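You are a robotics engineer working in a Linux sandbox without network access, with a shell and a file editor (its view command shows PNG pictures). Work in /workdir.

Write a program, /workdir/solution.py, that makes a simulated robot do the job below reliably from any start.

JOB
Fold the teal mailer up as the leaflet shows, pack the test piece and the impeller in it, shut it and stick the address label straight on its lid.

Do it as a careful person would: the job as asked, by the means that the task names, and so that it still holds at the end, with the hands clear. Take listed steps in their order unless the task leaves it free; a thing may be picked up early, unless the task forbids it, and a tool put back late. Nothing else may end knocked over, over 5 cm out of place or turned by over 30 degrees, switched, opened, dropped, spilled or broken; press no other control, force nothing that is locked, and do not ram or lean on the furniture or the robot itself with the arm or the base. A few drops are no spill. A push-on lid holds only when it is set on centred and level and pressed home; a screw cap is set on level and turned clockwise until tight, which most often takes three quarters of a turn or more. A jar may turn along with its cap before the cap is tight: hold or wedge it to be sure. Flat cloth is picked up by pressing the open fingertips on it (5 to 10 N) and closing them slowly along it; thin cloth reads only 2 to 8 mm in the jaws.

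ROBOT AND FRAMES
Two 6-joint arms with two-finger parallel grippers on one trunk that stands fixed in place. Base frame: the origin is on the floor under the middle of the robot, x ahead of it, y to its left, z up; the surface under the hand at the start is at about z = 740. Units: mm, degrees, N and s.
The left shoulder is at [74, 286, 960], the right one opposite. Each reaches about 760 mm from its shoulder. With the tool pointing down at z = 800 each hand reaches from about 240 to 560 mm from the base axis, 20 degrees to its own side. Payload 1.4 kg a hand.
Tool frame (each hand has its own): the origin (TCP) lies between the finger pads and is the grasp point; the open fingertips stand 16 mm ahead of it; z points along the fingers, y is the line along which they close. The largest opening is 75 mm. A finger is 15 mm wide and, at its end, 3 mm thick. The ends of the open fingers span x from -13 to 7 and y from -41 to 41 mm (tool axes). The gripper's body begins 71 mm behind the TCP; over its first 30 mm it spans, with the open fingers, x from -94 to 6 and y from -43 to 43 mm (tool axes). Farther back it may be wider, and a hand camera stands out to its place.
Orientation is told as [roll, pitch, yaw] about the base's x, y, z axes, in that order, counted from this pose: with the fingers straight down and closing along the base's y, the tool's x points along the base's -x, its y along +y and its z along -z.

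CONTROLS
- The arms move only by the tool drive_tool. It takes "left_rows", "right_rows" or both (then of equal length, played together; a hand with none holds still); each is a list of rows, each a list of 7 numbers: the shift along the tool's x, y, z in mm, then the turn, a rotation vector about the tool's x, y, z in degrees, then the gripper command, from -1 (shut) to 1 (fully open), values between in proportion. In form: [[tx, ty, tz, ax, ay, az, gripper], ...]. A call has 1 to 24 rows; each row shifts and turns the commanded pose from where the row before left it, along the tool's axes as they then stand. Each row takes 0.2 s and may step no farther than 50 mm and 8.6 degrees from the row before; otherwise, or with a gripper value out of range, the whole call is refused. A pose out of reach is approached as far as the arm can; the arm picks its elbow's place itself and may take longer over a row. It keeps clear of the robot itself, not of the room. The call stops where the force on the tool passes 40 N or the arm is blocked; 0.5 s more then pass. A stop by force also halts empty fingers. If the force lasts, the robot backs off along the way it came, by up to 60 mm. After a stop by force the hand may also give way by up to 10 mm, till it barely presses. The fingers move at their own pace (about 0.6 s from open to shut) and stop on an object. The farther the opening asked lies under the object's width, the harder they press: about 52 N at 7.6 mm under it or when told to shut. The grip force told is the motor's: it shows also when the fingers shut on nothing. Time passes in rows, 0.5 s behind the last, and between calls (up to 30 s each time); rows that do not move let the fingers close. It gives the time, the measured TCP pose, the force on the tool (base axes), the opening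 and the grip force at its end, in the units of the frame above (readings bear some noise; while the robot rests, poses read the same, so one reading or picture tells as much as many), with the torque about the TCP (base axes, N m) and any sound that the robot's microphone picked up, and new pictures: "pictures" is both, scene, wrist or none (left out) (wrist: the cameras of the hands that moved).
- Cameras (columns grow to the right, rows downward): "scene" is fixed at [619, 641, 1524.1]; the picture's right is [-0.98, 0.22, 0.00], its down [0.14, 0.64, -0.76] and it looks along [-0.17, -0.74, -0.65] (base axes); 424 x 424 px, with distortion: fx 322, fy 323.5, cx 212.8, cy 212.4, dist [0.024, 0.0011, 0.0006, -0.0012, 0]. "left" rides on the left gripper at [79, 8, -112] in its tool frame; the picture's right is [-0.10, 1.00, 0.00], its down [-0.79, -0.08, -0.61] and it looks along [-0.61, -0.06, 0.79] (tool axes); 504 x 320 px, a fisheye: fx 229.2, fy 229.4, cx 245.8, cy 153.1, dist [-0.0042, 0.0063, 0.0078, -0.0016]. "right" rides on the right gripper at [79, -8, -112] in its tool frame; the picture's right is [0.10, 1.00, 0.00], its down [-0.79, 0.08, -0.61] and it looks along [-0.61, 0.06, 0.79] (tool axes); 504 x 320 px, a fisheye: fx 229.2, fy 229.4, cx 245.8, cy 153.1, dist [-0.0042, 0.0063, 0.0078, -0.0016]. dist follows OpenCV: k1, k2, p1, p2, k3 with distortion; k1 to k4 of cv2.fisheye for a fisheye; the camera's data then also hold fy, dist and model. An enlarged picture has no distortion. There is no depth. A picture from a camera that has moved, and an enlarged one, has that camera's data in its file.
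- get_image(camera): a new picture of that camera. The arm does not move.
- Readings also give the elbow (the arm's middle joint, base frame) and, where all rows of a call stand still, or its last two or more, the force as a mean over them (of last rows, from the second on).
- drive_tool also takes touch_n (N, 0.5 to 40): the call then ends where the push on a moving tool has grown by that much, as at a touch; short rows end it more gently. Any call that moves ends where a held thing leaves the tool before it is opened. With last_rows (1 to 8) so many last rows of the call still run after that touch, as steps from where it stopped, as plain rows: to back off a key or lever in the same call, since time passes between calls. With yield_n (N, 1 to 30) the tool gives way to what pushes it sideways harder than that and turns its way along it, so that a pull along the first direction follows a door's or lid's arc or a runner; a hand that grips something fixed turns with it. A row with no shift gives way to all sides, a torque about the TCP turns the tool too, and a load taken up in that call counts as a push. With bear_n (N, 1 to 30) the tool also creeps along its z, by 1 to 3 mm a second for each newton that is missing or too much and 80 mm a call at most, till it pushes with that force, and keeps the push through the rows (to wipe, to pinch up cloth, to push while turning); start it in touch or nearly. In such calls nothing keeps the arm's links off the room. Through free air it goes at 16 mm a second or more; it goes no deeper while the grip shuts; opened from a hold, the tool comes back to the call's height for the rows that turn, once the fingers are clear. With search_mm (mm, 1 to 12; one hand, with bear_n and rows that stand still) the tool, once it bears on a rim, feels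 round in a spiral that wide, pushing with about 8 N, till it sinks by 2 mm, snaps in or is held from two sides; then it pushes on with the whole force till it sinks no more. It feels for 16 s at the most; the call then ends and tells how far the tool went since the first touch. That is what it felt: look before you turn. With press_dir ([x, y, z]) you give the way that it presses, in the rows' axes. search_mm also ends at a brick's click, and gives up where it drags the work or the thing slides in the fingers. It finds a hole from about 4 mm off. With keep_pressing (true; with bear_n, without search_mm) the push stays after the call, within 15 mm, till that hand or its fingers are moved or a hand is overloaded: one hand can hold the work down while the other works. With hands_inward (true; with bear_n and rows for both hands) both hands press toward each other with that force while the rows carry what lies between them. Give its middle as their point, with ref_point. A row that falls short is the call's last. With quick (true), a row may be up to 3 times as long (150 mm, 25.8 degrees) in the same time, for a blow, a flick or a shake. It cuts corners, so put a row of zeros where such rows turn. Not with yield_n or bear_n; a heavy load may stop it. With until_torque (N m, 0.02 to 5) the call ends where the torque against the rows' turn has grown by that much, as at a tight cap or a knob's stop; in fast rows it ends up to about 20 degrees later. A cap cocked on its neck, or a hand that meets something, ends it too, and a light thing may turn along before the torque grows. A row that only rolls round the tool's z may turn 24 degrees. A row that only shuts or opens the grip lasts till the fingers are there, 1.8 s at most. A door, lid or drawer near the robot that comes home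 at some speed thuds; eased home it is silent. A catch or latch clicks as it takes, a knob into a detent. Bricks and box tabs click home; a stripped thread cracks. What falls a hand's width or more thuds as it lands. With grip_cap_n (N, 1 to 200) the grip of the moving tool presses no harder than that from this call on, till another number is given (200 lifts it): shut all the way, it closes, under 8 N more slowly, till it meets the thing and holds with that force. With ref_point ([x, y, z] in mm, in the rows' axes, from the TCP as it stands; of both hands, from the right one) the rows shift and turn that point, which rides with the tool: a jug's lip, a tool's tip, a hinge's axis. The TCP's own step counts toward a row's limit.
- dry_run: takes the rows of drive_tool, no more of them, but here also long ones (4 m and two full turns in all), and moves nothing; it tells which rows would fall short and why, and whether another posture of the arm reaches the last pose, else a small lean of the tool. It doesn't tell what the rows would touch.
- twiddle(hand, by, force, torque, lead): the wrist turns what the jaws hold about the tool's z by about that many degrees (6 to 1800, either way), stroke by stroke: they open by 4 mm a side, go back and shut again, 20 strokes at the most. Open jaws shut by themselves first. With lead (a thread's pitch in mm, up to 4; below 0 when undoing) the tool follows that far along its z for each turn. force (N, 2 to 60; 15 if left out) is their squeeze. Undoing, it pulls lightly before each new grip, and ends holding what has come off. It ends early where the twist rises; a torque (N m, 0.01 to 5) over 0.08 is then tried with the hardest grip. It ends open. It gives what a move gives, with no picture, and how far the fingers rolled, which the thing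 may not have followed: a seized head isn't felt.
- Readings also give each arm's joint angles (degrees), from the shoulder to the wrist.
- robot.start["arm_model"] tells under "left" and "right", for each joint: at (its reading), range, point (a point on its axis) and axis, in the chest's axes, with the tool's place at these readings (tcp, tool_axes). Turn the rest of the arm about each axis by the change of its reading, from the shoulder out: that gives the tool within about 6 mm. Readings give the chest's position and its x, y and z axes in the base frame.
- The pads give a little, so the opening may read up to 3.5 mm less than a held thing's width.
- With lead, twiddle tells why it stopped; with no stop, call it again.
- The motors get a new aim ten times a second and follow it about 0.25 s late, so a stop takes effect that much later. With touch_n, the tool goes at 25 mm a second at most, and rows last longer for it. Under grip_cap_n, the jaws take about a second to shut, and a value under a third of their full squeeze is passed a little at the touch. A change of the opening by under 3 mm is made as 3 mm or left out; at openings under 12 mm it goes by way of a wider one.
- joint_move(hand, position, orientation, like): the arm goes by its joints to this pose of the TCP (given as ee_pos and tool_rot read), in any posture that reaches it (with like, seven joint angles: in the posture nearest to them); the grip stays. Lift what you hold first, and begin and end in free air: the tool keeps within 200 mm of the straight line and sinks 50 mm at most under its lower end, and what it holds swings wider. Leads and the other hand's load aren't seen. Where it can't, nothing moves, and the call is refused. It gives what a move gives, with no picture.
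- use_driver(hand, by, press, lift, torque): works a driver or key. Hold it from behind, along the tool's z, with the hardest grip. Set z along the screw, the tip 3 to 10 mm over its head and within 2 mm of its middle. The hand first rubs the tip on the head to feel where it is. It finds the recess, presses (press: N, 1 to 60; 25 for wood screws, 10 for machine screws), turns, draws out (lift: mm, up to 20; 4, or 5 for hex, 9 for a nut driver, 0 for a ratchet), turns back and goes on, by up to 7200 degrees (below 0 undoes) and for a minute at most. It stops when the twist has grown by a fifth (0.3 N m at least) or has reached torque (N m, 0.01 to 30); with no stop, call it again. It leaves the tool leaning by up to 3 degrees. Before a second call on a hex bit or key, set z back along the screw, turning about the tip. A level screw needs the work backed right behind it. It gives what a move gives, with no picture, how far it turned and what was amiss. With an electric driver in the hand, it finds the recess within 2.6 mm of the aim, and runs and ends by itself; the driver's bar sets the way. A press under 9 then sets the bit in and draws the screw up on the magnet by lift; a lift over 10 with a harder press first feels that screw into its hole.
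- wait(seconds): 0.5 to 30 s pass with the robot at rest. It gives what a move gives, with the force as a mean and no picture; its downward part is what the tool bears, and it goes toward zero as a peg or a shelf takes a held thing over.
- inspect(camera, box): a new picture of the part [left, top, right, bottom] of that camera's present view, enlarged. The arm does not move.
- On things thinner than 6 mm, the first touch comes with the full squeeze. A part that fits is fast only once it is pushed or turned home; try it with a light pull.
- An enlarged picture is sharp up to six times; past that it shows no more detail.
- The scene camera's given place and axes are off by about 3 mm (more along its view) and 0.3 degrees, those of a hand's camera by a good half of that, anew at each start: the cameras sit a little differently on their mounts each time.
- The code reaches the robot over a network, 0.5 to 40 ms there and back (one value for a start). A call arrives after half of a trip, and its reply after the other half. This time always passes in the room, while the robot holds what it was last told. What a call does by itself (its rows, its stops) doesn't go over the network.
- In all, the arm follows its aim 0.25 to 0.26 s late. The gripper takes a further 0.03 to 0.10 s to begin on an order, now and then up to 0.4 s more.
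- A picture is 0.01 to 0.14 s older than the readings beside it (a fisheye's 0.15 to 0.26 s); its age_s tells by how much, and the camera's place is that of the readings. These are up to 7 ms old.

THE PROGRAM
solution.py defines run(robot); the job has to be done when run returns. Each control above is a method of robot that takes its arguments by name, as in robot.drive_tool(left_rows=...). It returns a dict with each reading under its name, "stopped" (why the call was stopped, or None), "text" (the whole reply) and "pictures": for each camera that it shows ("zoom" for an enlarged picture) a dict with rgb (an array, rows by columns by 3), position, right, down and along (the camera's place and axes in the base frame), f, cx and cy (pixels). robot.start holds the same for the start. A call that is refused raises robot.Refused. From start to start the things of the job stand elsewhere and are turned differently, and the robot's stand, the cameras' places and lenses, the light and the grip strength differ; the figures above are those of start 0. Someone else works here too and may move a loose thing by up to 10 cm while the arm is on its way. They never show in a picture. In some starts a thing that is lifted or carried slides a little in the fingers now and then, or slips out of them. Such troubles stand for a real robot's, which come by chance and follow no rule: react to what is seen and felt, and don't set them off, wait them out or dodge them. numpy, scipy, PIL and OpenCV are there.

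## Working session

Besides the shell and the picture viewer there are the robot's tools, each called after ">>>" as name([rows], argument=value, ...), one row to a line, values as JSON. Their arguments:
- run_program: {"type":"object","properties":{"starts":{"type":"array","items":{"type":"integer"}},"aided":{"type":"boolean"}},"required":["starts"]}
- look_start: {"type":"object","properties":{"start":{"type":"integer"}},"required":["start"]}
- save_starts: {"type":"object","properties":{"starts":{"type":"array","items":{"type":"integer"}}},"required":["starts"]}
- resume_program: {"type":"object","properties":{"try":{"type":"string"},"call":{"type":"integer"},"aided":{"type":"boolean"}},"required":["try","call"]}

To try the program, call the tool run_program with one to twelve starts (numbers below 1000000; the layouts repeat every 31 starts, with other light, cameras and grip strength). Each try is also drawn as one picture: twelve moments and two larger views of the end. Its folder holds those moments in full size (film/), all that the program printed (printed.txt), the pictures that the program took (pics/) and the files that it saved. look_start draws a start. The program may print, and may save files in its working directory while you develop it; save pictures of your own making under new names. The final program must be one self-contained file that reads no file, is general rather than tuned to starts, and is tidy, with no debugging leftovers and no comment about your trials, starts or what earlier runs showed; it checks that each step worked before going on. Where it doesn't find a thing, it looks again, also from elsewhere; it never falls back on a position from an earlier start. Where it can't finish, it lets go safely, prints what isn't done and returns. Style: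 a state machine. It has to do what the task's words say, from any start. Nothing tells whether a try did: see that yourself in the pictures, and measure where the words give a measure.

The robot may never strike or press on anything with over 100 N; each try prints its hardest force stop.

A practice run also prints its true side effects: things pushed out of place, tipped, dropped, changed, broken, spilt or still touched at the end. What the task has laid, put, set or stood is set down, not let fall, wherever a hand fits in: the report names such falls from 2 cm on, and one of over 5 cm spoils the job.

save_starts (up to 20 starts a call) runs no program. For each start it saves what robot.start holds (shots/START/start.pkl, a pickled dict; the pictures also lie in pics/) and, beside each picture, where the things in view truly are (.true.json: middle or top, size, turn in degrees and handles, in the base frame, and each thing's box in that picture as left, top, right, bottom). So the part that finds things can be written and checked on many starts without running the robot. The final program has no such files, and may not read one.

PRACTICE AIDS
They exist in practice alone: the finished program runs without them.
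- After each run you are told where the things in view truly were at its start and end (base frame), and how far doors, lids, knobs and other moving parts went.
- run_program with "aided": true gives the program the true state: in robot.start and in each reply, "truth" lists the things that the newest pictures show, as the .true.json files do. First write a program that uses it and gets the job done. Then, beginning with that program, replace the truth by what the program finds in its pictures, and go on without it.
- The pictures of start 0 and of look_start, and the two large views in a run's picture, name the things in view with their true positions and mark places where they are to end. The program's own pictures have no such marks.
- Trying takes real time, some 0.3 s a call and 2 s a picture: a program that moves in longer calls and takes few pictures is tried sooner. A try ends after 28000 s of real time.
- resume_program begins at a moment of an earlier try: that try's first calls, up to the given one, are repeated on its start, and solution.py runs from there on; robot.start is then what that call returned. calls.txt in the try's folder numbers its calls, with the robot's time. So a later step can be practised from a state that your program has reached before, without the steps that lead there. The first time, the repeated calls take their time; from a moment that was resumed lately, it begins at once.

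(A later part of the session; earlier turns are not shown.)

```bash
cd /workdir; cat fin/e_cal.py fin/h_job.py
```

```text
# ------------------------------------------------------------- calibration

# Spread of an arm's errors: its joints' zeros, shift and lean of its mount, shift and lean of its camera.
ARM_SPREAD = [0.5, 0.7, 0.7, 3, 2, 2, 15, 5, 5, 0.6, 1, 0.4, 1.5, 1.5, 2, 0.15, 0.15, 0.15]
SCENE_SPREAD = [4, 4, 4, 0.3, 0.3, 0.3]
BLANK_MIDDLE = (0, 45, 0)


class Sighting:
    """The flat mailer's outline in one picture; camera gives the camera's place for a set of errors."""

    def __init__(self, view, blank, camera):
        self.picture, self.camera = view.picture, camera
        blank, _, _ = fit(blank, [view], dict(x=25, y=25, yaw=6, z=12))
        blank, _, self.seen = fit(blank, [view], dict(x=10, y=10, z=10, yaw=3, pitch=4, roll=4), search=False)
        index, self.pixels, self.normals, _ = view.edges(blank, 2)
        self.points = (rim_points(blank, view.eye)[index] - blank.origin) @ blank.axes

    def misses(self, blank, error):
        eye, axes = self.camera(error)
        pixels = project(self.picture, (self.points @ blank.axes.T + blank.origin - eye) @ axes)
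        return np.sum((pixels - self.pixels) * self.normals, 1)


def calibration_ways(rig, hand, blank, count=13):
    """Poses, as unlike each other as can be, from which a hand's camera sees the flat mailer."""
    arm, found = rig.arms[hand], []
    for _ in range(4000):
        R = pointing(*rig.chance.uniform((-65 - 45 * SIDE[hand], 40, 0), (65 - 45 * SIDE[hand], 95, 360)))
        target = blank.point(*BLANK_MIDDLE) + rig.chance.uniform(-60, 60, 3) * [1, 1, 0]
        way = rig.viewing(hand, target, R, rig.chance.uniform(270, 420))
        q = true_inverse(hand, way.p, R, arm.error)
        if margin(q) > 10 and q[2] > 25 and way.p[2] > TABLE + 130 and rig.clearance(hand, way) > 50:
            found.append((q, way))
            if len(found) == 150:
                break
    if len(found) < count:
        raise Snag(f'the {hand} camera cannot be brought to the mailer')
    postures = np.array([q for q, _ in found]) * [1, 1, 1, 1, 1, 0.5]
    chosen = [0]
    while len(chosen) < count:
        chosen.append(np.argmax(cdist(postures, postures[chosen]).min(1)))
    here, ways = arm.angles(), []
    while chosen:
        nearest = min(chosen, key=lambda i: abs(found[i][0] - here).max())
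        chosen.remove(nearest)
        here = found[nearest][0]
        ways.append(found[nearest][1])
    return ways


def calibrate(rig, blank, pictures, scene_view):
    """Find the errors of the arms and cameras from (angles, view) pairs for each hand.

    Gives the flat mailer's place and the typical miss that is left, in pixels.
    """
    sightings = {'scene': [Sighting(scene_view, blank, lambda error: rig.scene_camera(scene_view.picture, error))]}
    errors = {'scene': np.zeros(6)}
    for hand, arm in rig.arms.items():
        sightings[hand], errors[hand] = [], np.zeros(18)
        for q, view in pictures[hand]:
            view.eye, view.axes = arm.camera(q, errors[hand])
            sighting = Sighting(view, blank, functools.partial(arm.camera, q))
            if sighting.seen > 0.6 and len(sighting.points) > 60:
                sightings[hand].append(sighting)
                errors[hand], _ = solve(lambda error: np.concatenate([s.misses(blank, error) for s in sightings[hand]]),
                                        errors[hand], ARM_SPREAD, 3, 3)
        if len(sightings[hand]) < 8:
            raise Snag(f'the {hand} camera saw the mailer too seldom')

    def laid(x):
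        return blank.but(x=blank['x'] + x[0], y=blank['y'] + x[1], yaw=blank['yaw'] + x[2])

    def misses(x):
        return np.concatenate([sighting.misses(laid(x), error) for camera, error in
                               zip(sightings, np.split(x[3:], [6, 24])) for sighting in sightings[camera]])

    x, _ = solve(misses, np.concatenate([NOUGHT, *errors.values()]), [20, 20, 3] + SCENE_SPREAD + ARM_SPREAD * 2, 1, 5)
    rig.scene_error, rig.arms['left'].error, rig.arms['right'].error = np.split(x[3:], [6, 24])
    for arm in rig.arms.values():
        arm.way = Way(*arm.pose(), at=NOUGHT)
    return laid(x), np.median(abs(misses(x)))


# ------------------------------------------------- the job: getting ready

PARTS = {'test piece': 28, 'impeller': -33}         # where each goes along the mailer's x
PLACE = dict(x=8, y=8, yaw=4)
PRESS_SPOTS = [*itertools.product((-55, 0, 55), (-90, -20, 40, 100, 180, 255)), (-200, 0), (200, 0),
               *itertools.product((-115, 115), (-85, 0, 85, 180))]
SEARCH = {'left': [(420, 260), (290, 190), (560, 260), (420, 400), (420, 90), (280, 380), (600, 420), (600, 90),
                   (280, 20), (450, 540)],
          'right': [(400, -380), (280, -380), (520, -380), (420, -240), (400, -500), (280, -240), (560, -240)]}


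class Preparing(Rig):
    """Calibrates, finds the things, and lays the flat mailer where both hands can work on it."""

    def __init__(self, robot):
        super().__init__(robot)
        self.last_seen, self.edge, self.views = {}, None, []

    @property
    def mailer(self):
        return self.things['mailer']

    @mailer.setter
    def mailer(self, mailer):
        self.things['mailer'] = mailer

    def suppose(self, **state):
        self.mailer = self.mailer.but(**state)

    def aside(self, hand):
        self.travel(hand, Way(np.array([320, 400 * SIDE[hand], 970]), pointing(0, 80, 180), 0))

    def look(self, hand, target, heading, pitch, distance):
        self.face(hand, target, heading, pitch, distance)
        self.settle()
        return self.view(hand)

    def measure(self, sigma, *cameras):
        """Fit the mailer to new pictures; if it is not in place, it is looked for farther round."""
        self.settle()
        self.views = views = [self.view(camera, self.mailer.point(0, 30, 40)) for camera in cameras]
        mailer, _, seen = fit(self.mailer, views, sigma)
        if seen < 0.5:
            moved = fit(self.mailer, views, dict(x=50, y=50, yaw=20))[0]
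            mailer, _, seen = max((mailer, 0, seen), fit(moved, views, sigma), key=lambda result: result[2])
        if seen < 0.3:
            raise Snag('the mailer is not as it should be')
        self.mailer = mailer

    def rather(self, *states):
        """Whether the last pictures agree better with one of those other states."""
        cost = overlap(self.mailer, self.views)
        return min(cost(self.mailer.but(**state)) for state in states) < cost(self.mailer)

    def spot_blank(self):
        """The flat mailer as the scene camera shows it, and the enlarged view."""
        blank, seen = find_blank(self.view('scene'))
        if seen < 0.4:
            for hand in SIDE:
                self.travel(hand, Way(np.array([250, 300 * SIDE[hand], 1100]), pointing(0, 70, 180)))
            blank, seen = find_blank(self.view('scene'))
        if seen < 0.4:
            raise Snag('the flat mailer is not to be seen')
        view = self.view('scene', blank.point(*BLANK_MIDDLE))
        return fit(blank, [view], dict(x=5, y=5, yaw=2))[0], view

    def calibrate(self):
        self.things['feeder'] = Block((0, -900, 0), (900, -100, FEEDER_TOP))
        self.mailer, scene_view = self.spot_blank()
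        pictures = {hand: [] for hand in SIDE}
        self.aside('right')
        for hand in SIDE:
            for way in calibration_ways(self, hand, self.mailer):
                with contextlib.suppress(Snag):
                    self.travel(hand, way)
                    self.settle()
                    pictures[hand].append((self.arms[hand].angles(), self.view(hand)))
            self.aside(hand)
        blank, _ = self.spot_blank()
        if max(norm(blank.point(0, y, 0) - self.mailer.point(0, y, 0)) for y in (-120, 280)) > 8:
            raise Snag('the mailer was moved')
        self.mailer, miss = calibrate(self, self.mailer, pictures, scene_view)
        if miss > 1.2:
            raise Snag('the pictures do not agree')
        self.spare = 20

    def seek(self, name, last=None):
        """Look at place after place; what is glimpsed counts once a close look finds it there again."""
        hand = 'right' if name == 'label' else 'left'
        finder = find_label if name == 'label' else functools.partial(find_part, name=name)
        for place in [last] * (last is not None) + [np.array([*xy, TABLE]) for xy in SEARCH[hand]]:
            found, sure = finder(self.look(hand, place, 0, 80, 350))
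            for heading in (20, -20):
                if sure < 0.3:
                    break
                glimpsed = found
                found, sure = finder(self.look(hand, glimpsed.origin, heading, 82, 235))
                if sure > 0.5 and norm(found.origin - glimpsed.origin) < 15:
                    return found
        raise Snag(f'the {name} is not to be found')

    def find_feeder(self, last=None):
        self.things['label'] = label = self.seek('label', last)
        self.things['feeder'] = Block((-61, -22, -75), (61, 96, 1), label.origin, label['yaw'])
        self.edge = max(label.point(x, y, 0)[1] for x in (-60, 60) for y in (-21, 95))

    def find_things(self):
        self.find_feeder()
        self.aside('right')
        for name in PARTS:
            self.part(name)

    def part(self, name):
        if name not in self.things:
            self.things[name] = self.seek(name, self.last_seen.get(name))
        return self.things[name]

    def creasing_place(self):
        return Mailer(x=415, y=np.clip(self.edge + 365, 110, 198), yaw=180)

    def folding_place(self):
        return Mailer(x=420, y=np.clip(self.edge + 325, 55, 182), yaw=-90)

    def turning_place(self):
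        return np.array([465, max(self.edge + 300, 60), TABLE])

    def grips(self, name, pitches, rolls):
        """The ways in which the left hand can take a part, the best first."""
        part = self.part(name)
        headings = part.yaw + np.arange(0, 360, 90 if name == 'test piece' else 15)
        rated = []
        for heading, pitch, roll in itertools.product(headings, pitches, rolls):
            way = Way(part.origin + 5 * EZ, pointing(heading, pitch, roll), 75)
            room = min(self.clearance('left', way, (name, 'mailer', 'table')), self.clearance('left', way.back(100, 75)) - 8)
            if room > 6:
                rated.append((min(room, 25) + 0.3 * min(self.arms['left'].ease(way), 30), way))
        return [way for _, way in sorted(rated, key=lambda entry: -entry[0])]

    def pick(self, name, way):
        """Take a part, if it still lies where it was seen."""
        arm = self.arms['left']
        self.travel('left', way.back(100, 75))
        self.last_seen[name] = self.things.pop(name).origin
        self.settle()
        part, sure = find_part(self.view('left'), name)
        if sure < 0.3 or norm(part.origin - self.last_seen[name]) > 22:
            raise Snag(f'the {name} is no longer there')
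        self.go({'left': [way.back(25), way.back(8), way, *way.jaws(40), way.free(50 * EZ)]})
        if not 44 < arm.opening < 57:
            raise Snag(f'the {name} is not in the jaws')
        arm.load = np.array([[0, 0, 12, 30]])

    def put(self, name, approach, way, gap, retreat):
        """Set the part in the left hand down."""
        arm = self.arms['left']
        self.travel('left', approach[0])
        if arm.opening > 44:
            self.go({'left': [*approach[1:], way.free(10 * EZ), way, way.but(force=-2 * EZ)]})
        if arm.opening < 44:
            raise Snag(f'the {name} has slipped out')
        arm.load = arm.load[:0]
        self.go({'left': [*way.jaws(gap), *retreat]})

    def in_the_way(self, place):
        return (norm(place - self.turning_place()) < 320 or place[1] < self.folding_place()['y'] + 300
                or place[0] < 545 and place[1] < self.creasing_place()['y'] + 330)

    def parking_spot(self, name, pitch, roll):
        """A way point over bare table beyond the room that the folding needs, or None."""
        arm, other = self.arms['left'], next(self.part(other) for other in PARTS if other != name)
        for x, y in sorted(itertools.product(range(370, 680, 30), range(350, 620, 30)),
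                           key=lambda xy: xy[1] + 0.3 * abs(xy[0] - 560)):
            spot, heading = np.array([x, y, TABLE]), bearing('left', (x, y))
            ways = [Way(spot + 5 * EZ, pointing(heading + turn, pitch, roll), 75) for turn in (0, 90, -90, 180)]
            ways = [way for way in ways if min(arm.ease(way), arm.ease(way.back(80)), arm.ease(way.free(50 * EZ))) > 6
                    and self.clearance('left', way, (name, 'mailer', 'table')) > 20]
            if (ways and not self.in_the_way(spot) and min(self.mailer.distance(spot[None]), other.distance(spot)) > 75
                    and arm.ease(Way(spot + 40 * rot(EZ, heading) @ EX, pointing(heading, 62, 180))) > 6
                    and is_bare(self.look('left', spot, heading, 70, 280), spot)):
                return ways[0].free(), Part(spot, heading)

    def park(self, name):
        """Set a part down out of the way."""
        if not self.in_the_way(self.part(name).origin) and self.grips(name, [62], [180]):
            return
        for pitch, roll in itertools.product((62, 76, 90), (180, 0)):
            grips = self.grips(name, [pitch], [roll])
            spot = grips and self.parking_spot(name, pitch, roll)
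            if spot:
                way, parked = spot
                self.pick(name, grips[0])
                self.put(name, [way.free(50 * EZ)], way, 75, [way.back(80)])
                self.things[name] = parked
                return
        raise Snag(f'the {name} cannot be moved out of the way')

    def slides(self, goal):
        """Rows of places along which the flat mailer may be slid next, the most useful first."""
        blank, middle = self.mailer, self.mailer.point(*BLANK_MIDDLE)
        turn = wrap(goal['yaw'] - blank['yaw'])
        moves = [(goal.point(*BLANK_MIDDLE) - middle, turn)] * int(abs(turn) < 40)
        moves += [(self.turning_place() - middle, np.clip(turn, -most, most)) for most in (80, 50, 25, 0)]
        moves += [(rot(EZ, heading) @ EX * 70, 0) for heading in (90, 60, 120, 30, 150)]
        things = [thing for name, thing in self.things.items() if name in ('easel', 'feeder', *PARTS)]
        for (shift, turn), share in itertools.product(moves, (1, 0.5)):
            places = []
            for part in np.linspace(0, share, 7):
                yaw = blank['yaw'] + part * turn
                x, y, _ = middle + part * shift - rot(EZ, yaw) @ BLANK_MIDDLE
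                places.append(blank.but(x=x, y=y, yaw=yaw))
            room = np.array([[thing.distance(rim_points(place, EZ * 2000)).min() for thing in things] for place in places])
            if norm(shift) + 3 * abs(turn) > 14 and np.all(room >= np.minimum(room[0] - 1, 25)):
                yield places

    def pressing(self, places):
        """Way points for the fingertips of both hands that lead the flat mailer along those places, or None."""
        options = {hand: [] for hand in SIDE}
        for (hand, arm), spot in itertools.product(self.arms.items(), PRESS_SPOTS):
            tips = np.array([place.point(*spot, 3) for place in places])
            outward = np.diff(tips, axis=0) @ rot(EZ, bearing(hand, tips[3])) @ EX
            # A leaning fingertip digs in when it is pushed forward.
            for R in [pointing(10 * SIDE[hand], 89, 180), pointing(bearing(hand, tips[3]), 68, 180)][:1 + (outward.max() < 2)]:
                ways = [Way(tip, R, 0) for tip in tips]
                if all(way.tip[0] > 325 and min(arm.ease(way), arm.ease(way.free(35 * EZ))) > 8 and arm.joints(way)[2] > 42
                       and self.clearance(hand, way, ('mailer', 'table', OTHER[hand])) > 15 for way in ways[::2]):
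                    options[hand].append(ways)
                    break
        pairs = [(min(norm(a.tip - b.tip) for a, b in zip(*pair)), dict(zip(SIDE, pair)))
                 for pair in itertools.product(*options.values())]
        for span, stroke in sorted(pairs, key=lambda pair: abs(pair[0] - 300)):
            if span > 160 and all(self.apart(left=a, right=b) > 25 for a, b in zip(*stroke.values())):
                return stroke

    def lay_out(self):
        """Slide and turn the flat mailer under the fingertips till its front wall is at the left hand."""
        goal = self.creasing_place()
        self.aside('left')
        self.mailer = self.spot_blank()[0]
        for _ in range(9):
            self.face('left', self.mailer.point(*BLANK_MIDDLE), -40, 75, 340)
            self.measure(dict(x=20, y=20, yaw=10), 'left', 'scene')
            if norm(self.mailer.origin - goal.origin) < 16 and abs(wrap(self.mailer['yaw'] - goal['yaw'])) < 6:
                return
            places, stroke = next((found for places in self.slides(goal) for found in [(places, self.pressing(places))]
                                   if found[1]), (None, None))
            if not stroke:
                break
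            paths = {}
            for hand, ways in stroke.items():
                self.travel(hand, ways[0].free(35 * EZ, 0))
                moves = np.gradient([way.tip for way in ways], axis=0)
                pulls = 3.5 * moves / np.maximum(norm(moves, axis=1, keepdims=True), 4) - 5 * EZ
                paths[hand] = [ways[0].free(6 * EZ), ways[0], ways[0].but(force=-5 * EZ),
                               *(way.but(force=pull) for way, pull in zip(ways, pulls)),
                               ways[-1].but(force=-5 * EZ), ways[-1], ways[-1].free(35 * EZ)]
            self.go(paths, step=16)
            self.mailer = places[-1]
        raise Snag('the flat mailer cannot be brought to its place')

    def let_go(self):
        """Ease off, set down what is carried, open the jaws and draw both hands back."""
        for hand, arm in self.arms.items():
            here = Way(*arm.pose(), at=NOUGHT)
            with contextlib.suppress(Snag):
                if len(arm.load) and arm.opening > 44:
                    here = here.free(EZ * min(TABLE + 22 - here.p[2], 0))
                    self.go({hand: [here]}, touch_n=12)
            arm.load, here = arm.load[:0], Way(*arm.pose(), at=NOUGHT)
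            with contextlib.suppress(Snag):
                self.go({hand: [here, *here.jaws(min(arm.opening + 22, 75))]}, grip_cap_n=200)
        for hand, arm in self.arms.items():
            for way in (arm.way.back(70), arm.way.back(35), arm.way.free(50 * EZ), arm.way.free(40 * (EX + EZ))):
                with contextlib.suppress(Snag):
                    self.go({hand: [way]})
                    break
```

```bash
cd /workdir; cat fin/i_crease.py fin/j_sides.py fin/y_run.py
```

```text
# ------------------------------------------- the job: front and back wall

GRIP_X = 30


def front_grip(m, angle, down=0, torque=0, reared=0, force=NOUGHT, depth=22, under=0):
    """The left hand holding the front wall at angle to the table, with the floor reared about the back crease."""
    (c, s), (cr, sr) = cs(angle), cs(reared)
    tip = m.point(GRIP_X, 56.5 - 113 * cr - depth * c + under * s, 1.5 + 113 * sr + depth * s + under * c)
    return Way(tip, pointing(m['yaw'] + 90, angle, 90), force=m.axes @ force - down * EZ, torque=-torque * m.axes[:, 0])


def back_pin(m):
    """The right hand's fingertips on the flat back wall."""
    return Way(m.point(GRIP_X, 85, 3), pointing(m['yaw'] - 100, 42, -90))


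class Creasing(Preparing):
    """Bends the front and the back wall till they stay up."""

    def holds_card(self, hand, what):
        if not 1 < self.arms[hand].opening < 9:
            raise Snag(f'the {what} is not in the {hand} jaws')

    def rear_up(self):
        """With the back wall pinned, a finger pushes on the front edge and carries it up."""
        m, R = self.mailer, pointing(self.mailer['yaw'] + 90, 85, 90)
        pin = back_pin(m)

        def at(y, z, along=0, up=0):
            return Way(m.point(GRIP_X, y, z), R, 40, m.axes @ [0, along, up], finger(R, -m.axes[:, 1], 40))

        self.travel('left', at(-135, 60))
        self.travel('right', pin.free(70 * EZ, 0))
        self.go({'right': [pin.free(10 * EZ), pin, pin.but(force=-18 * EZ)],
                 'left': [at(-127, 8), at(-126, 0), at(-126, 0, 0, -3)]})
        self.go({'left': [at(-120, 0, 3, -3), at(-120, 0, 6, -3)]}, step=3)
        path = []
        for angle in (2, 5, 10, 15, 20, 25, 30, 35, 40):
            (c, s), lift = cs(angle), 0.3 + crease_moment(angle, 182) / 0.177
            path.append(at(56.5 - 175 * c, 175 * s, 5 * c + lift * s, lift * c - 5 * s))
        self.go({'left': [*path, at(-125, 175 * s), at(-150, 175 * s)]}, step=15)

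    def take_front(self):
        """Take the reared front wall, bend the back crease with it, and bring the floor down again."""
        m, R = self.mailer, pointing(self.mailer['yaw'] + 90, 25, 90)
        under = [Way(m.point(GRIP_X, y, z), R, 50, at=finger(R, -EZ, 50))
                 for y, z in ((-150, 70), (-135, 12), (-110, 15), (-75, 30))]
        self.go({'left': under}, turn=8)
        self.go({'left': [front_grip(m, 27, reared=12, under=16).but(gap=0), front_grip(m, 27, reared=12, under=6),
                          *front_grip(m, 27, reared=14).jaws(0)]})
        self.holds_card('left', 'front wall')

        def reared(angle, push):
            c, s = cs(angle)
            return front_grip(m, angle + 10, 0, 0.1, angle, (0, push * s + 0.1 * angle * c, push * c - 0.1 * angle * s))

        self.go({'left': [reared(angle, (crease_moment(angle, 182) - 0.1) / 0.113) for angle in range(20, 91, 10)]})
        self.wait(2)
        self.go({'left': [reared(70, 2), reared(50, 0).free()]})
        pin = back_pin(m)
        self.go({'right': [pin, pin.free(30 * EZ), Way(m.point(GRIP_X, 345, 130), pin.R)]}, step=40)
        self.go({'left': [front_grip(m, 42, reared=25), front_grip(m, 35, 3), front_grip(m, 35, 10, 0.15)]})
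        self.holds_card('left', 'front wall')
        self.suppose(front=35, back=50)

    def bend_back(self, most):
        """Push the back wall over to that angle while the left hand holds the front wall."""
        m = self.mailer

        def at(angle, pitch, more=0):
            c, s = cs(angle)
            push = min(crease_moment(angle, 182), 0.0065 * max(0, angle - 45)) * 850 / 54 + more
            return Way(m.point(GRIP_X, 56.5 + 54 * c + 4 * s, 1.5 + 54 * s - 4 * c), pointing(m['yaw'] - 90, pitch, -90),
                       0, m.axes @ [0, -push * s, push * c])

        path = [at(angle, pitch) for angle, pitch in ((45, 18), (60, 18), (75, 18), (90, 18), (105, 22), (120, 32),
                                                      (135, 46))] + [at(most, most - 90, 8)]
        self.travel('right', path[0].free(m.axes @ [0, 150, 90], 0))
        self.go({'right': [path[0].free(m.axes @ [0, 12, 4])]}, step=30)
        self.go({'right': path, 'left': [front_grip(m, 35, 12, 0.15, force=-0.3 * EY * (way.force @ m.axes))
                                         for way in path]}, step=10)
        slid = (self.arms['left'].tip() - front_grip(m, 35).tip) @ m.axes[:, 1] * m.axes[:, 1]
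        self.press_on('right', unit(path[-1].force), path[-1].tip + slid, 28)
        self.wait(5)
        self.go({'right': [path[-2], at(110, 30).free(), at(80, 25).free(), at(80, 25).free(m.axes @ [0, 60, 30])],
                 'left': [front_grip(m, 35, 8)]}, step=15)
        self.suppose(back=88, **{'back ear' + sign: -32 for sign in SIGN.values()})

    def crease_back(self):
        self.rear_up()
        self.take_front()
        for most in (150, 155, 158):
            self.face('right', self.mailer.point(0, 60, 50), 50, 45, 330)
            self.measure(dict(PLACE, back=10, lid=3, flap=3, front=4), 'right', 'left', 'scene')
            if self.mailer['back'] > 76:
                return
            self.bend_back(most)
        raise Snag('the back wall does not stay up')

    def bring_round(self):
        """Bend the front wall, and turn the mailer by it till the lid is at the far side."""
        m, goal = self.mailer, self.folding_place()
        self.aside('right')
        self.go({'left': [front_grip(m, angle, 6, 0.7 * crease_moment(angle, 182)) for angle in range(45, 96, 10)]})
        self.wait(1)
        shift, turn = goal.origin + [25, -25, 0] - m.origin, wrap(goal['yaw'] - 22 - m['yaw'])
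        places = [m.but(x=m['x'] + share * shift[0], y=m['y'] + share * shift[1], yaw=m['yaw'] + share * turn, front=52)
                  for share in np.linspace(0, 1, 7)]
        self.go({'left': [front_grip(place, 62, 3, 0.05) for place in places]}, turn=7)
        self.holds_card('left', 'front wall')
        self.mailer, way = places[-1], front_grip(places[-1], 52)
        self.go({'left': [way, *way.jaws(40, 2), way.back(70)]})


# ------------------------------------------------- the job: ears and sides

# For each ear: its end of the floor, and rows of its angle with the tool's heading, pitch and roll there.
EARS = {'back ear': (1, [(10, 76, 27, 92), (60, 54, 28, 105), (90, 38, 33, 135), (105, 38, 38, 165), (120, 44, 44, 195),
                         (135, 52, 49, 222), (165, 48, 50, 238)]),
        'front ear': (-1, [(-15, 72, 30, 95), (15, 64, 31, 95), (75, 62, 33, 105), (105, 66, 37, 158), (135, 86, 38, 167), (154, 98, 39, 168)])}


def wall_grip(m, angle, down=0, torque=0):
    """The right hand holding the front wall at that angle, leaning away from the left side."""
    (c, s), (cl, sl) = cs(angle), cs(32)
    up = np.array([0, -c, s])
    return Way(m.point(*[38, -56.5, 1.5] + 28 * up), m.axes @ frame(-sl * EX - cl * up, cl * EX - sl * up),
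               force=-down * EZ, torque=-torque * m.axes[:, 0])


def astride(m, side, pitch, lean):
    """Tool axes that point inward at pitch and lean toward the lid, with the jaws across that side's crease."""
    (c, s), (cl, sl) = cs(pitch), cs(lean)
    inward = np.array([-side * c, 0, -s])
    return m.axes @ frame(cl * inward + sl * EY, sl * inward - cl * EY)


def tilted(m, side, tilt, up=0):
    """The mailer standing on its crease at that side, with the other side lifted."""
    return m.but(roll=side * tilt, z=TABLE + 93.3 * cs(tilt)[1] + up)


def side_grip(m, side, down=0, outward=0):
    """A hand holding the ear tips or the finished wall at that side."""
    return Way(m.point(side * 90, -3, 14), astride(m, side, 90, 25), force=m.axes @ [-side * outward, 0, -down])


def side_wall(side, *angles):
    return {panel + SIGN[side]: angle for panel, angle in zip(('outer', 'top', 'inner'), angles)}


class Folding(Creasing):
    """Turns the ears in and rolls the side walls over them."""

    def survey(self, side, **sigma):
        """Measure the mailer with the camera of the free hand at that side."""
        m = self.mailer
        self.face(HAND[side], m.point(20 * side, 10, 50), m['yaw'] + 90 + 50 * side, 45, 300)
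        self.measure(dict(PLACE, **sigma), HAND[side], 'scene')

    def take(self):
        """The right hand stands the front wall up and moves the mailer to its place."""
        self.aside('left')
        self.survey(1, front=8, back=6, lid=3, flap=3)
        m, goal = self.mailer, self.folding_place()
        way = wall_grip(m, m['front'])
        self.travel('right', way.back(85, 36))
        self.go({'right': [way.back(40), way, *way.jaws(0)]})
        self.holds_card('right', 'front wall')
        self.go({'right': [*(wall_grip(m, angle, 12, 0.0065 * (angle - m['front']))
                             for angle in np.linspace(m['front'], 84, 5)[1:]),
                           wall_grip(goal, 84, 3, 0.2), wall_grip(goal, 84, 12, 0.2)]})
        self.suppose(x=goal['x'], y=goal['y'], yaw=goal['yaw'], front=84)

    def fold_ear(self, side, ear):
        """Push an ear round with the shut fingers, so far that it springs back to square."""
        m, hand, name, (end, rows) = self.mailer, HAND[side], ear + SIGN[side], EARS[ear]
        angles, *aims = zip(*rows)

        def at(angle, load=1.0, radius=43):
            R, t = m.but(**{name: angle}).frames()[name]
            aim = m.aimed(side, *(np.interp(angle, angles, values) for values in aims))
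            return Way(R @ [side * (90 + radius), end * 76.5, -3.5] + t, aim,
                       force=load * crease_moment(angle, 58) * 850 / radius * R[:, 2])

        behind = at(min(m[name], 0) - 22 - 7 * end, radius=52)
        self.travel(hand, behind.back(42, 0))
        self.go({hand: [behind, *map(at, np.linspace(0, angles[-1], 12))]}, step=14, turn=7)
        self.wait(2)
        self.go({hand: [at(angles[-1] - 6).free(), at(angles[-1]).back(105)]})
        self.suppose(**{name: 90})

    def fold_ears(self, side):
        self.survey(side, front=5, back=5, lid=3, flap=3, **{ear + SIGN[side]: 10 for ear in EARS})
        for ear in EARS:
            self.fold_ear(side, ear)

    def pull_upright(self):
        """The left hand pulls the back wall upright by its ear."""
        m = self.mailer

        def at(angle, pull=0):
            turn = rot(EX, angle - 90)
            arm = turn @ [-89, -38.5, 34.5]
            return Way(m.point(*arm + [0, 56.5, 1.5]), m.axes @ turn @ m.axes.T @ astride(m, -1, 90, 41),
                       force=pull * m.axes @ unit(np.cross(EX, arm)))

        way = at(m['back'])
        self.travel('left', way.back(65, 34))
        self.go({'left': [way.back(20), way, *way.jaws(0)], 'right': [wall_grip(m, 90, 10, 0.23)]})
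        self.holds_card('left', 'back ear')
        self.go({'left': [*(at(angle, 3) for angle in np.linspace(m['back'], 93, 5)[1:]), at(93, 5)]}, step=7)
        self.go({'left': [at(90), *at(90).jaws(26, 2), at(90).back(60)]})
        self.suppose(front=90)

    def clasp(self):
        """The left hand takes the tips of both left ears, which holds the front and the back wall up."""
        self.survey(-1, front=4, back=6, lid=3, flap=3)
        self.pull_upright()
        self.survey(-1, front=4, back=6, lid=3, flap=3)
        m = self.mailer
        way = side_grip(m, -1)
        first = way.free(m.axes @ [0, -0.73, -0.79] * (m['back'] - 91), 30)
        self.travel('left', first.back(90, 30))
        self.go({'left': [first.back(25), first]})
        self.go({'left': first.jaws(0, 6)}, grip_cap_n=7)
        self.holds_card('left', 'pair of ears')
        self.go({'left': [way.but(force=m.axes @ [0, -0.3, -0.95] * pull) for pull in (3, 6)]}, step=4)
        self.go({'left': [*self.arms['left'].way.jaws(0), side_grip(m, -1, 5)]}, grip_cap_n=200)
        way = wall_grip(m, 90)
        self.go({'right': [way, *way.jaws(30, 2), way.back(70)]})
        self.suppose(back=90)

    def raise_side(self, side):
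        """The holding hand tilts the mailer, so that a finger gets under the side and can stand it up."""
        m, hand, holder = self.mailer, HAND[side], HAND[-side]

        def at(angle, radius, pitch, tilt=0, under=3):
            (c, s), push = cs(angle), crease_moment(angle - tilt, 117) * 1000 / radius
            crease = tilted(m, -side, tilt).point(side * 93.3, 0, 1.5)
            return Way(crease + m.axes @ [side * (radius * c + under * s), 0, radius * s - under * c],
                       astride(m, side, pitch, 30), force=m.axes @ [-side * push * s, 0, push * c])

        def held(tilt, up):
            return side_grip(tilted(m, -side, tilt, up), -side)

        self.travel(hand, at(24, 175, 30, 24, 10).free(gap=0))
        self.go({holder: [side_grip(m, -side, 2), held(8, 2), held(24, 3)]})
        self.go({hand: [at(24, 150, 28, 24, 24), at(24, 98, 26, 24, 18)]}, step=25)
        self.go({hand: [at(32, 95, 26, 22), at(42, 90, 26, 13), at(52, 86, 28, 4), at(62, 85, 26), at(74, 85, 22), at(88, 88, 22)],
                 holder: [held(22, 3), held(13, 2), held(4, 1), *(side_grip(m, -side, 8, pull) for pull in (0, 1, 2))]}, step=12)
        self.suppose(**side_wall(side, 88, 5, 4))

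    def roll(self, side, again):
        """One finger keeps the outer wall up while the other turns the inner wall over and down."""
        m, hand, holder = self.mailer, HAND[side], HAND[-side]

        def at(pitch, gap, z, push, down, x=96, y=0, lean=30, upper=False):
            return Way(m.point(side * x, y, z), astride(m, side, pitch, lean), gap, m.axes @ [-side * push, 0, -down],
                       finger(astride(m, side, 22, 30), EZ if upper else -EZ, gap))

        def held(outward):
            return side_grip(m, -side, 8, outward)

        if again:
            self.travel(hand, at(24, 48, 45, 0, 0, x=190))
            self.go({hand: [at(24, 48, 30, 0, 0, x=145), at(22, 48, 36, 2, 0, x=124), at(22, 48, 44, 3, 0, x=108)]}, step=12)
        else:
            self.go({hand: [at(22, gap, 90, 2, 0, x=97, upper=True) for gap in (12, 24, 36, 48, 48)]})
        self.go({hand: [at(22, 48, 47, 4, 0), at(35, 48, 46, 4.5, 1), at(60, 48, 44, 4, 2, y=-4),
                        at(90, 48, 40, 2, 3, y=-12, lean=26), at(90, 42, 36, 1, 4, y=-12, lean=24),
                        *(at(90, gap, z, 0, 5, y=-z / 3, lean=22) for gap, z in ((37, 30), (33, 21), (29, 14), (20, 14)))],
                 holder: [held(pull) for pull in (4, 4, 4, 2, 0)]}, turn=7)
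        # A hard pinch scrapes the tabs over the floor to their slots; a lighter one slides down and takes them in.
        way = Way(m.point(side * 90, -4, 14), astride(m, side, 90, 22))
        along = way.R[:, 2]
        self.go({hand: way.jaws(11, 2) + way.jaws(0, 4)})
        self.go({hand: way.jaws(0) + [way.but(depth * along, force=push * along)
                                      for depth, push in ((2, 12), (5, 20), (8, 26), (8, 26))]}, step=4, grip_cap_n=12)
        self.go({hand: [way, *way.jaws(30), way.back(80)]}, grip_cap_n=200)
        self.suppose(**side_wall(side, 90, 80, 100))

    def seat(self, side):
        """Press on the wall's top till its tabs click into the floor."""
        m, hand = self.mailer, HAND[side]
        way = Way(m.point(side * 88, 0, 66), m.aimed(side, 20, 75, 270))
        self.travel(hand, way.free(40 * EZ, 0))
        self.go({hand: [way.free(5 * EZ)]})
        for push in (8, 14, 20, 26):
            self.go({hand: [way.but(force=push * unit(way.R[:, 2] - 0.5 * EZ))]})
            if 'click' in self.heard or self.arms[hand].tip()[2] < way.tip[2] - 8:
                break
        self.go({hand: [way, way.free(45 * EZ)]})

    def close_side(self, side):
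        self.heard = ''
        self.survey(side, front=3, back=4, lid=3, flap=3)
        self.raise_side(side)
        self.measure(dict(x=4, y=4, yaw=2, back=3, **{'outer' + SIGN[side]: 4}), HAND[side], 'scene')
        if self.rather(side_wall(side, 10, 0, 0), side_wall(side, 15, 60, 10)):
            raise Snag('the side has not come up')
        for attempt in range(4):
            self.roll(side, attempt > 0)
            self.survey(side, back=3, lid=3)
            if not self.rather(side_wall(side, 50, 55, 62)):
                self.seat(side)
            if 'click' in self.heard:
                return self.suppose(**side_wall(side, 90, 90, 90))
            self.suppose(**side_wall(side, 50, 55, 62))
        raise Snag(f'the {HAND[side]} wall does not click home')

    def hand_over(self):
        """The right hand takes the finished wall, and the left one lets go."""
        way = side_grip(self.mailer, 1)
        self.travel('right', way.back(90, 30))
        self.go({'right': [way.back(25), way, *way.jaws(0, 2), side_grip(self.mailer, 1, 6)]})
        if not 4 < self.arms['right'].opening < 16:
            raise Snag('the right wall is not in the jaws')
        self.release('left')

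    def release(self, hand):
        way = self.arms[hand].way.free()
        self.go({hand: [way, *way.jaws(30, 2), way.back(85)]})


class Job(Folding):
    pass


# The states in their order, each with the one to go on from after a snag.
STATES = {
    ('calibrate',): ('calibrate',),
    ('find_things',): ('find_things',),
    ('park', 'test piece'): ('park', 'test piece'),
    ('park', 'impeller'): ('park', 'impeller'),
    ('lay_out',): ('lay_out',),
    ('crease_back',): None,
    ('bring_round',): None,
    ('take',): None,
    ('fold_ears', -1): None,
    ('clasp',): None,
    ('fold_ears', 1): None,
    ('close_side', 1): None,
    ('hand_over',): None,
    ('close_side', -1): None,
    ('release', 'right'): None,
}


def machine(job, state):
    following, snags = dict(zip(STATES, list(STATES)[1:])), dict.fromkeys(STATES, 0)
    while state:
        try:
            getattr(job, state[0])(*state[1:])
            state = following.get(state)
        except Snag as snag:
            print(f'{state[0]}: {snag}')
            job.let_go()
            snags[state] += 1
            state = STATES[state] if snags[state] < 4 else None


def run(robot):
    machine(Job(robot), ('calibrate',))
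```

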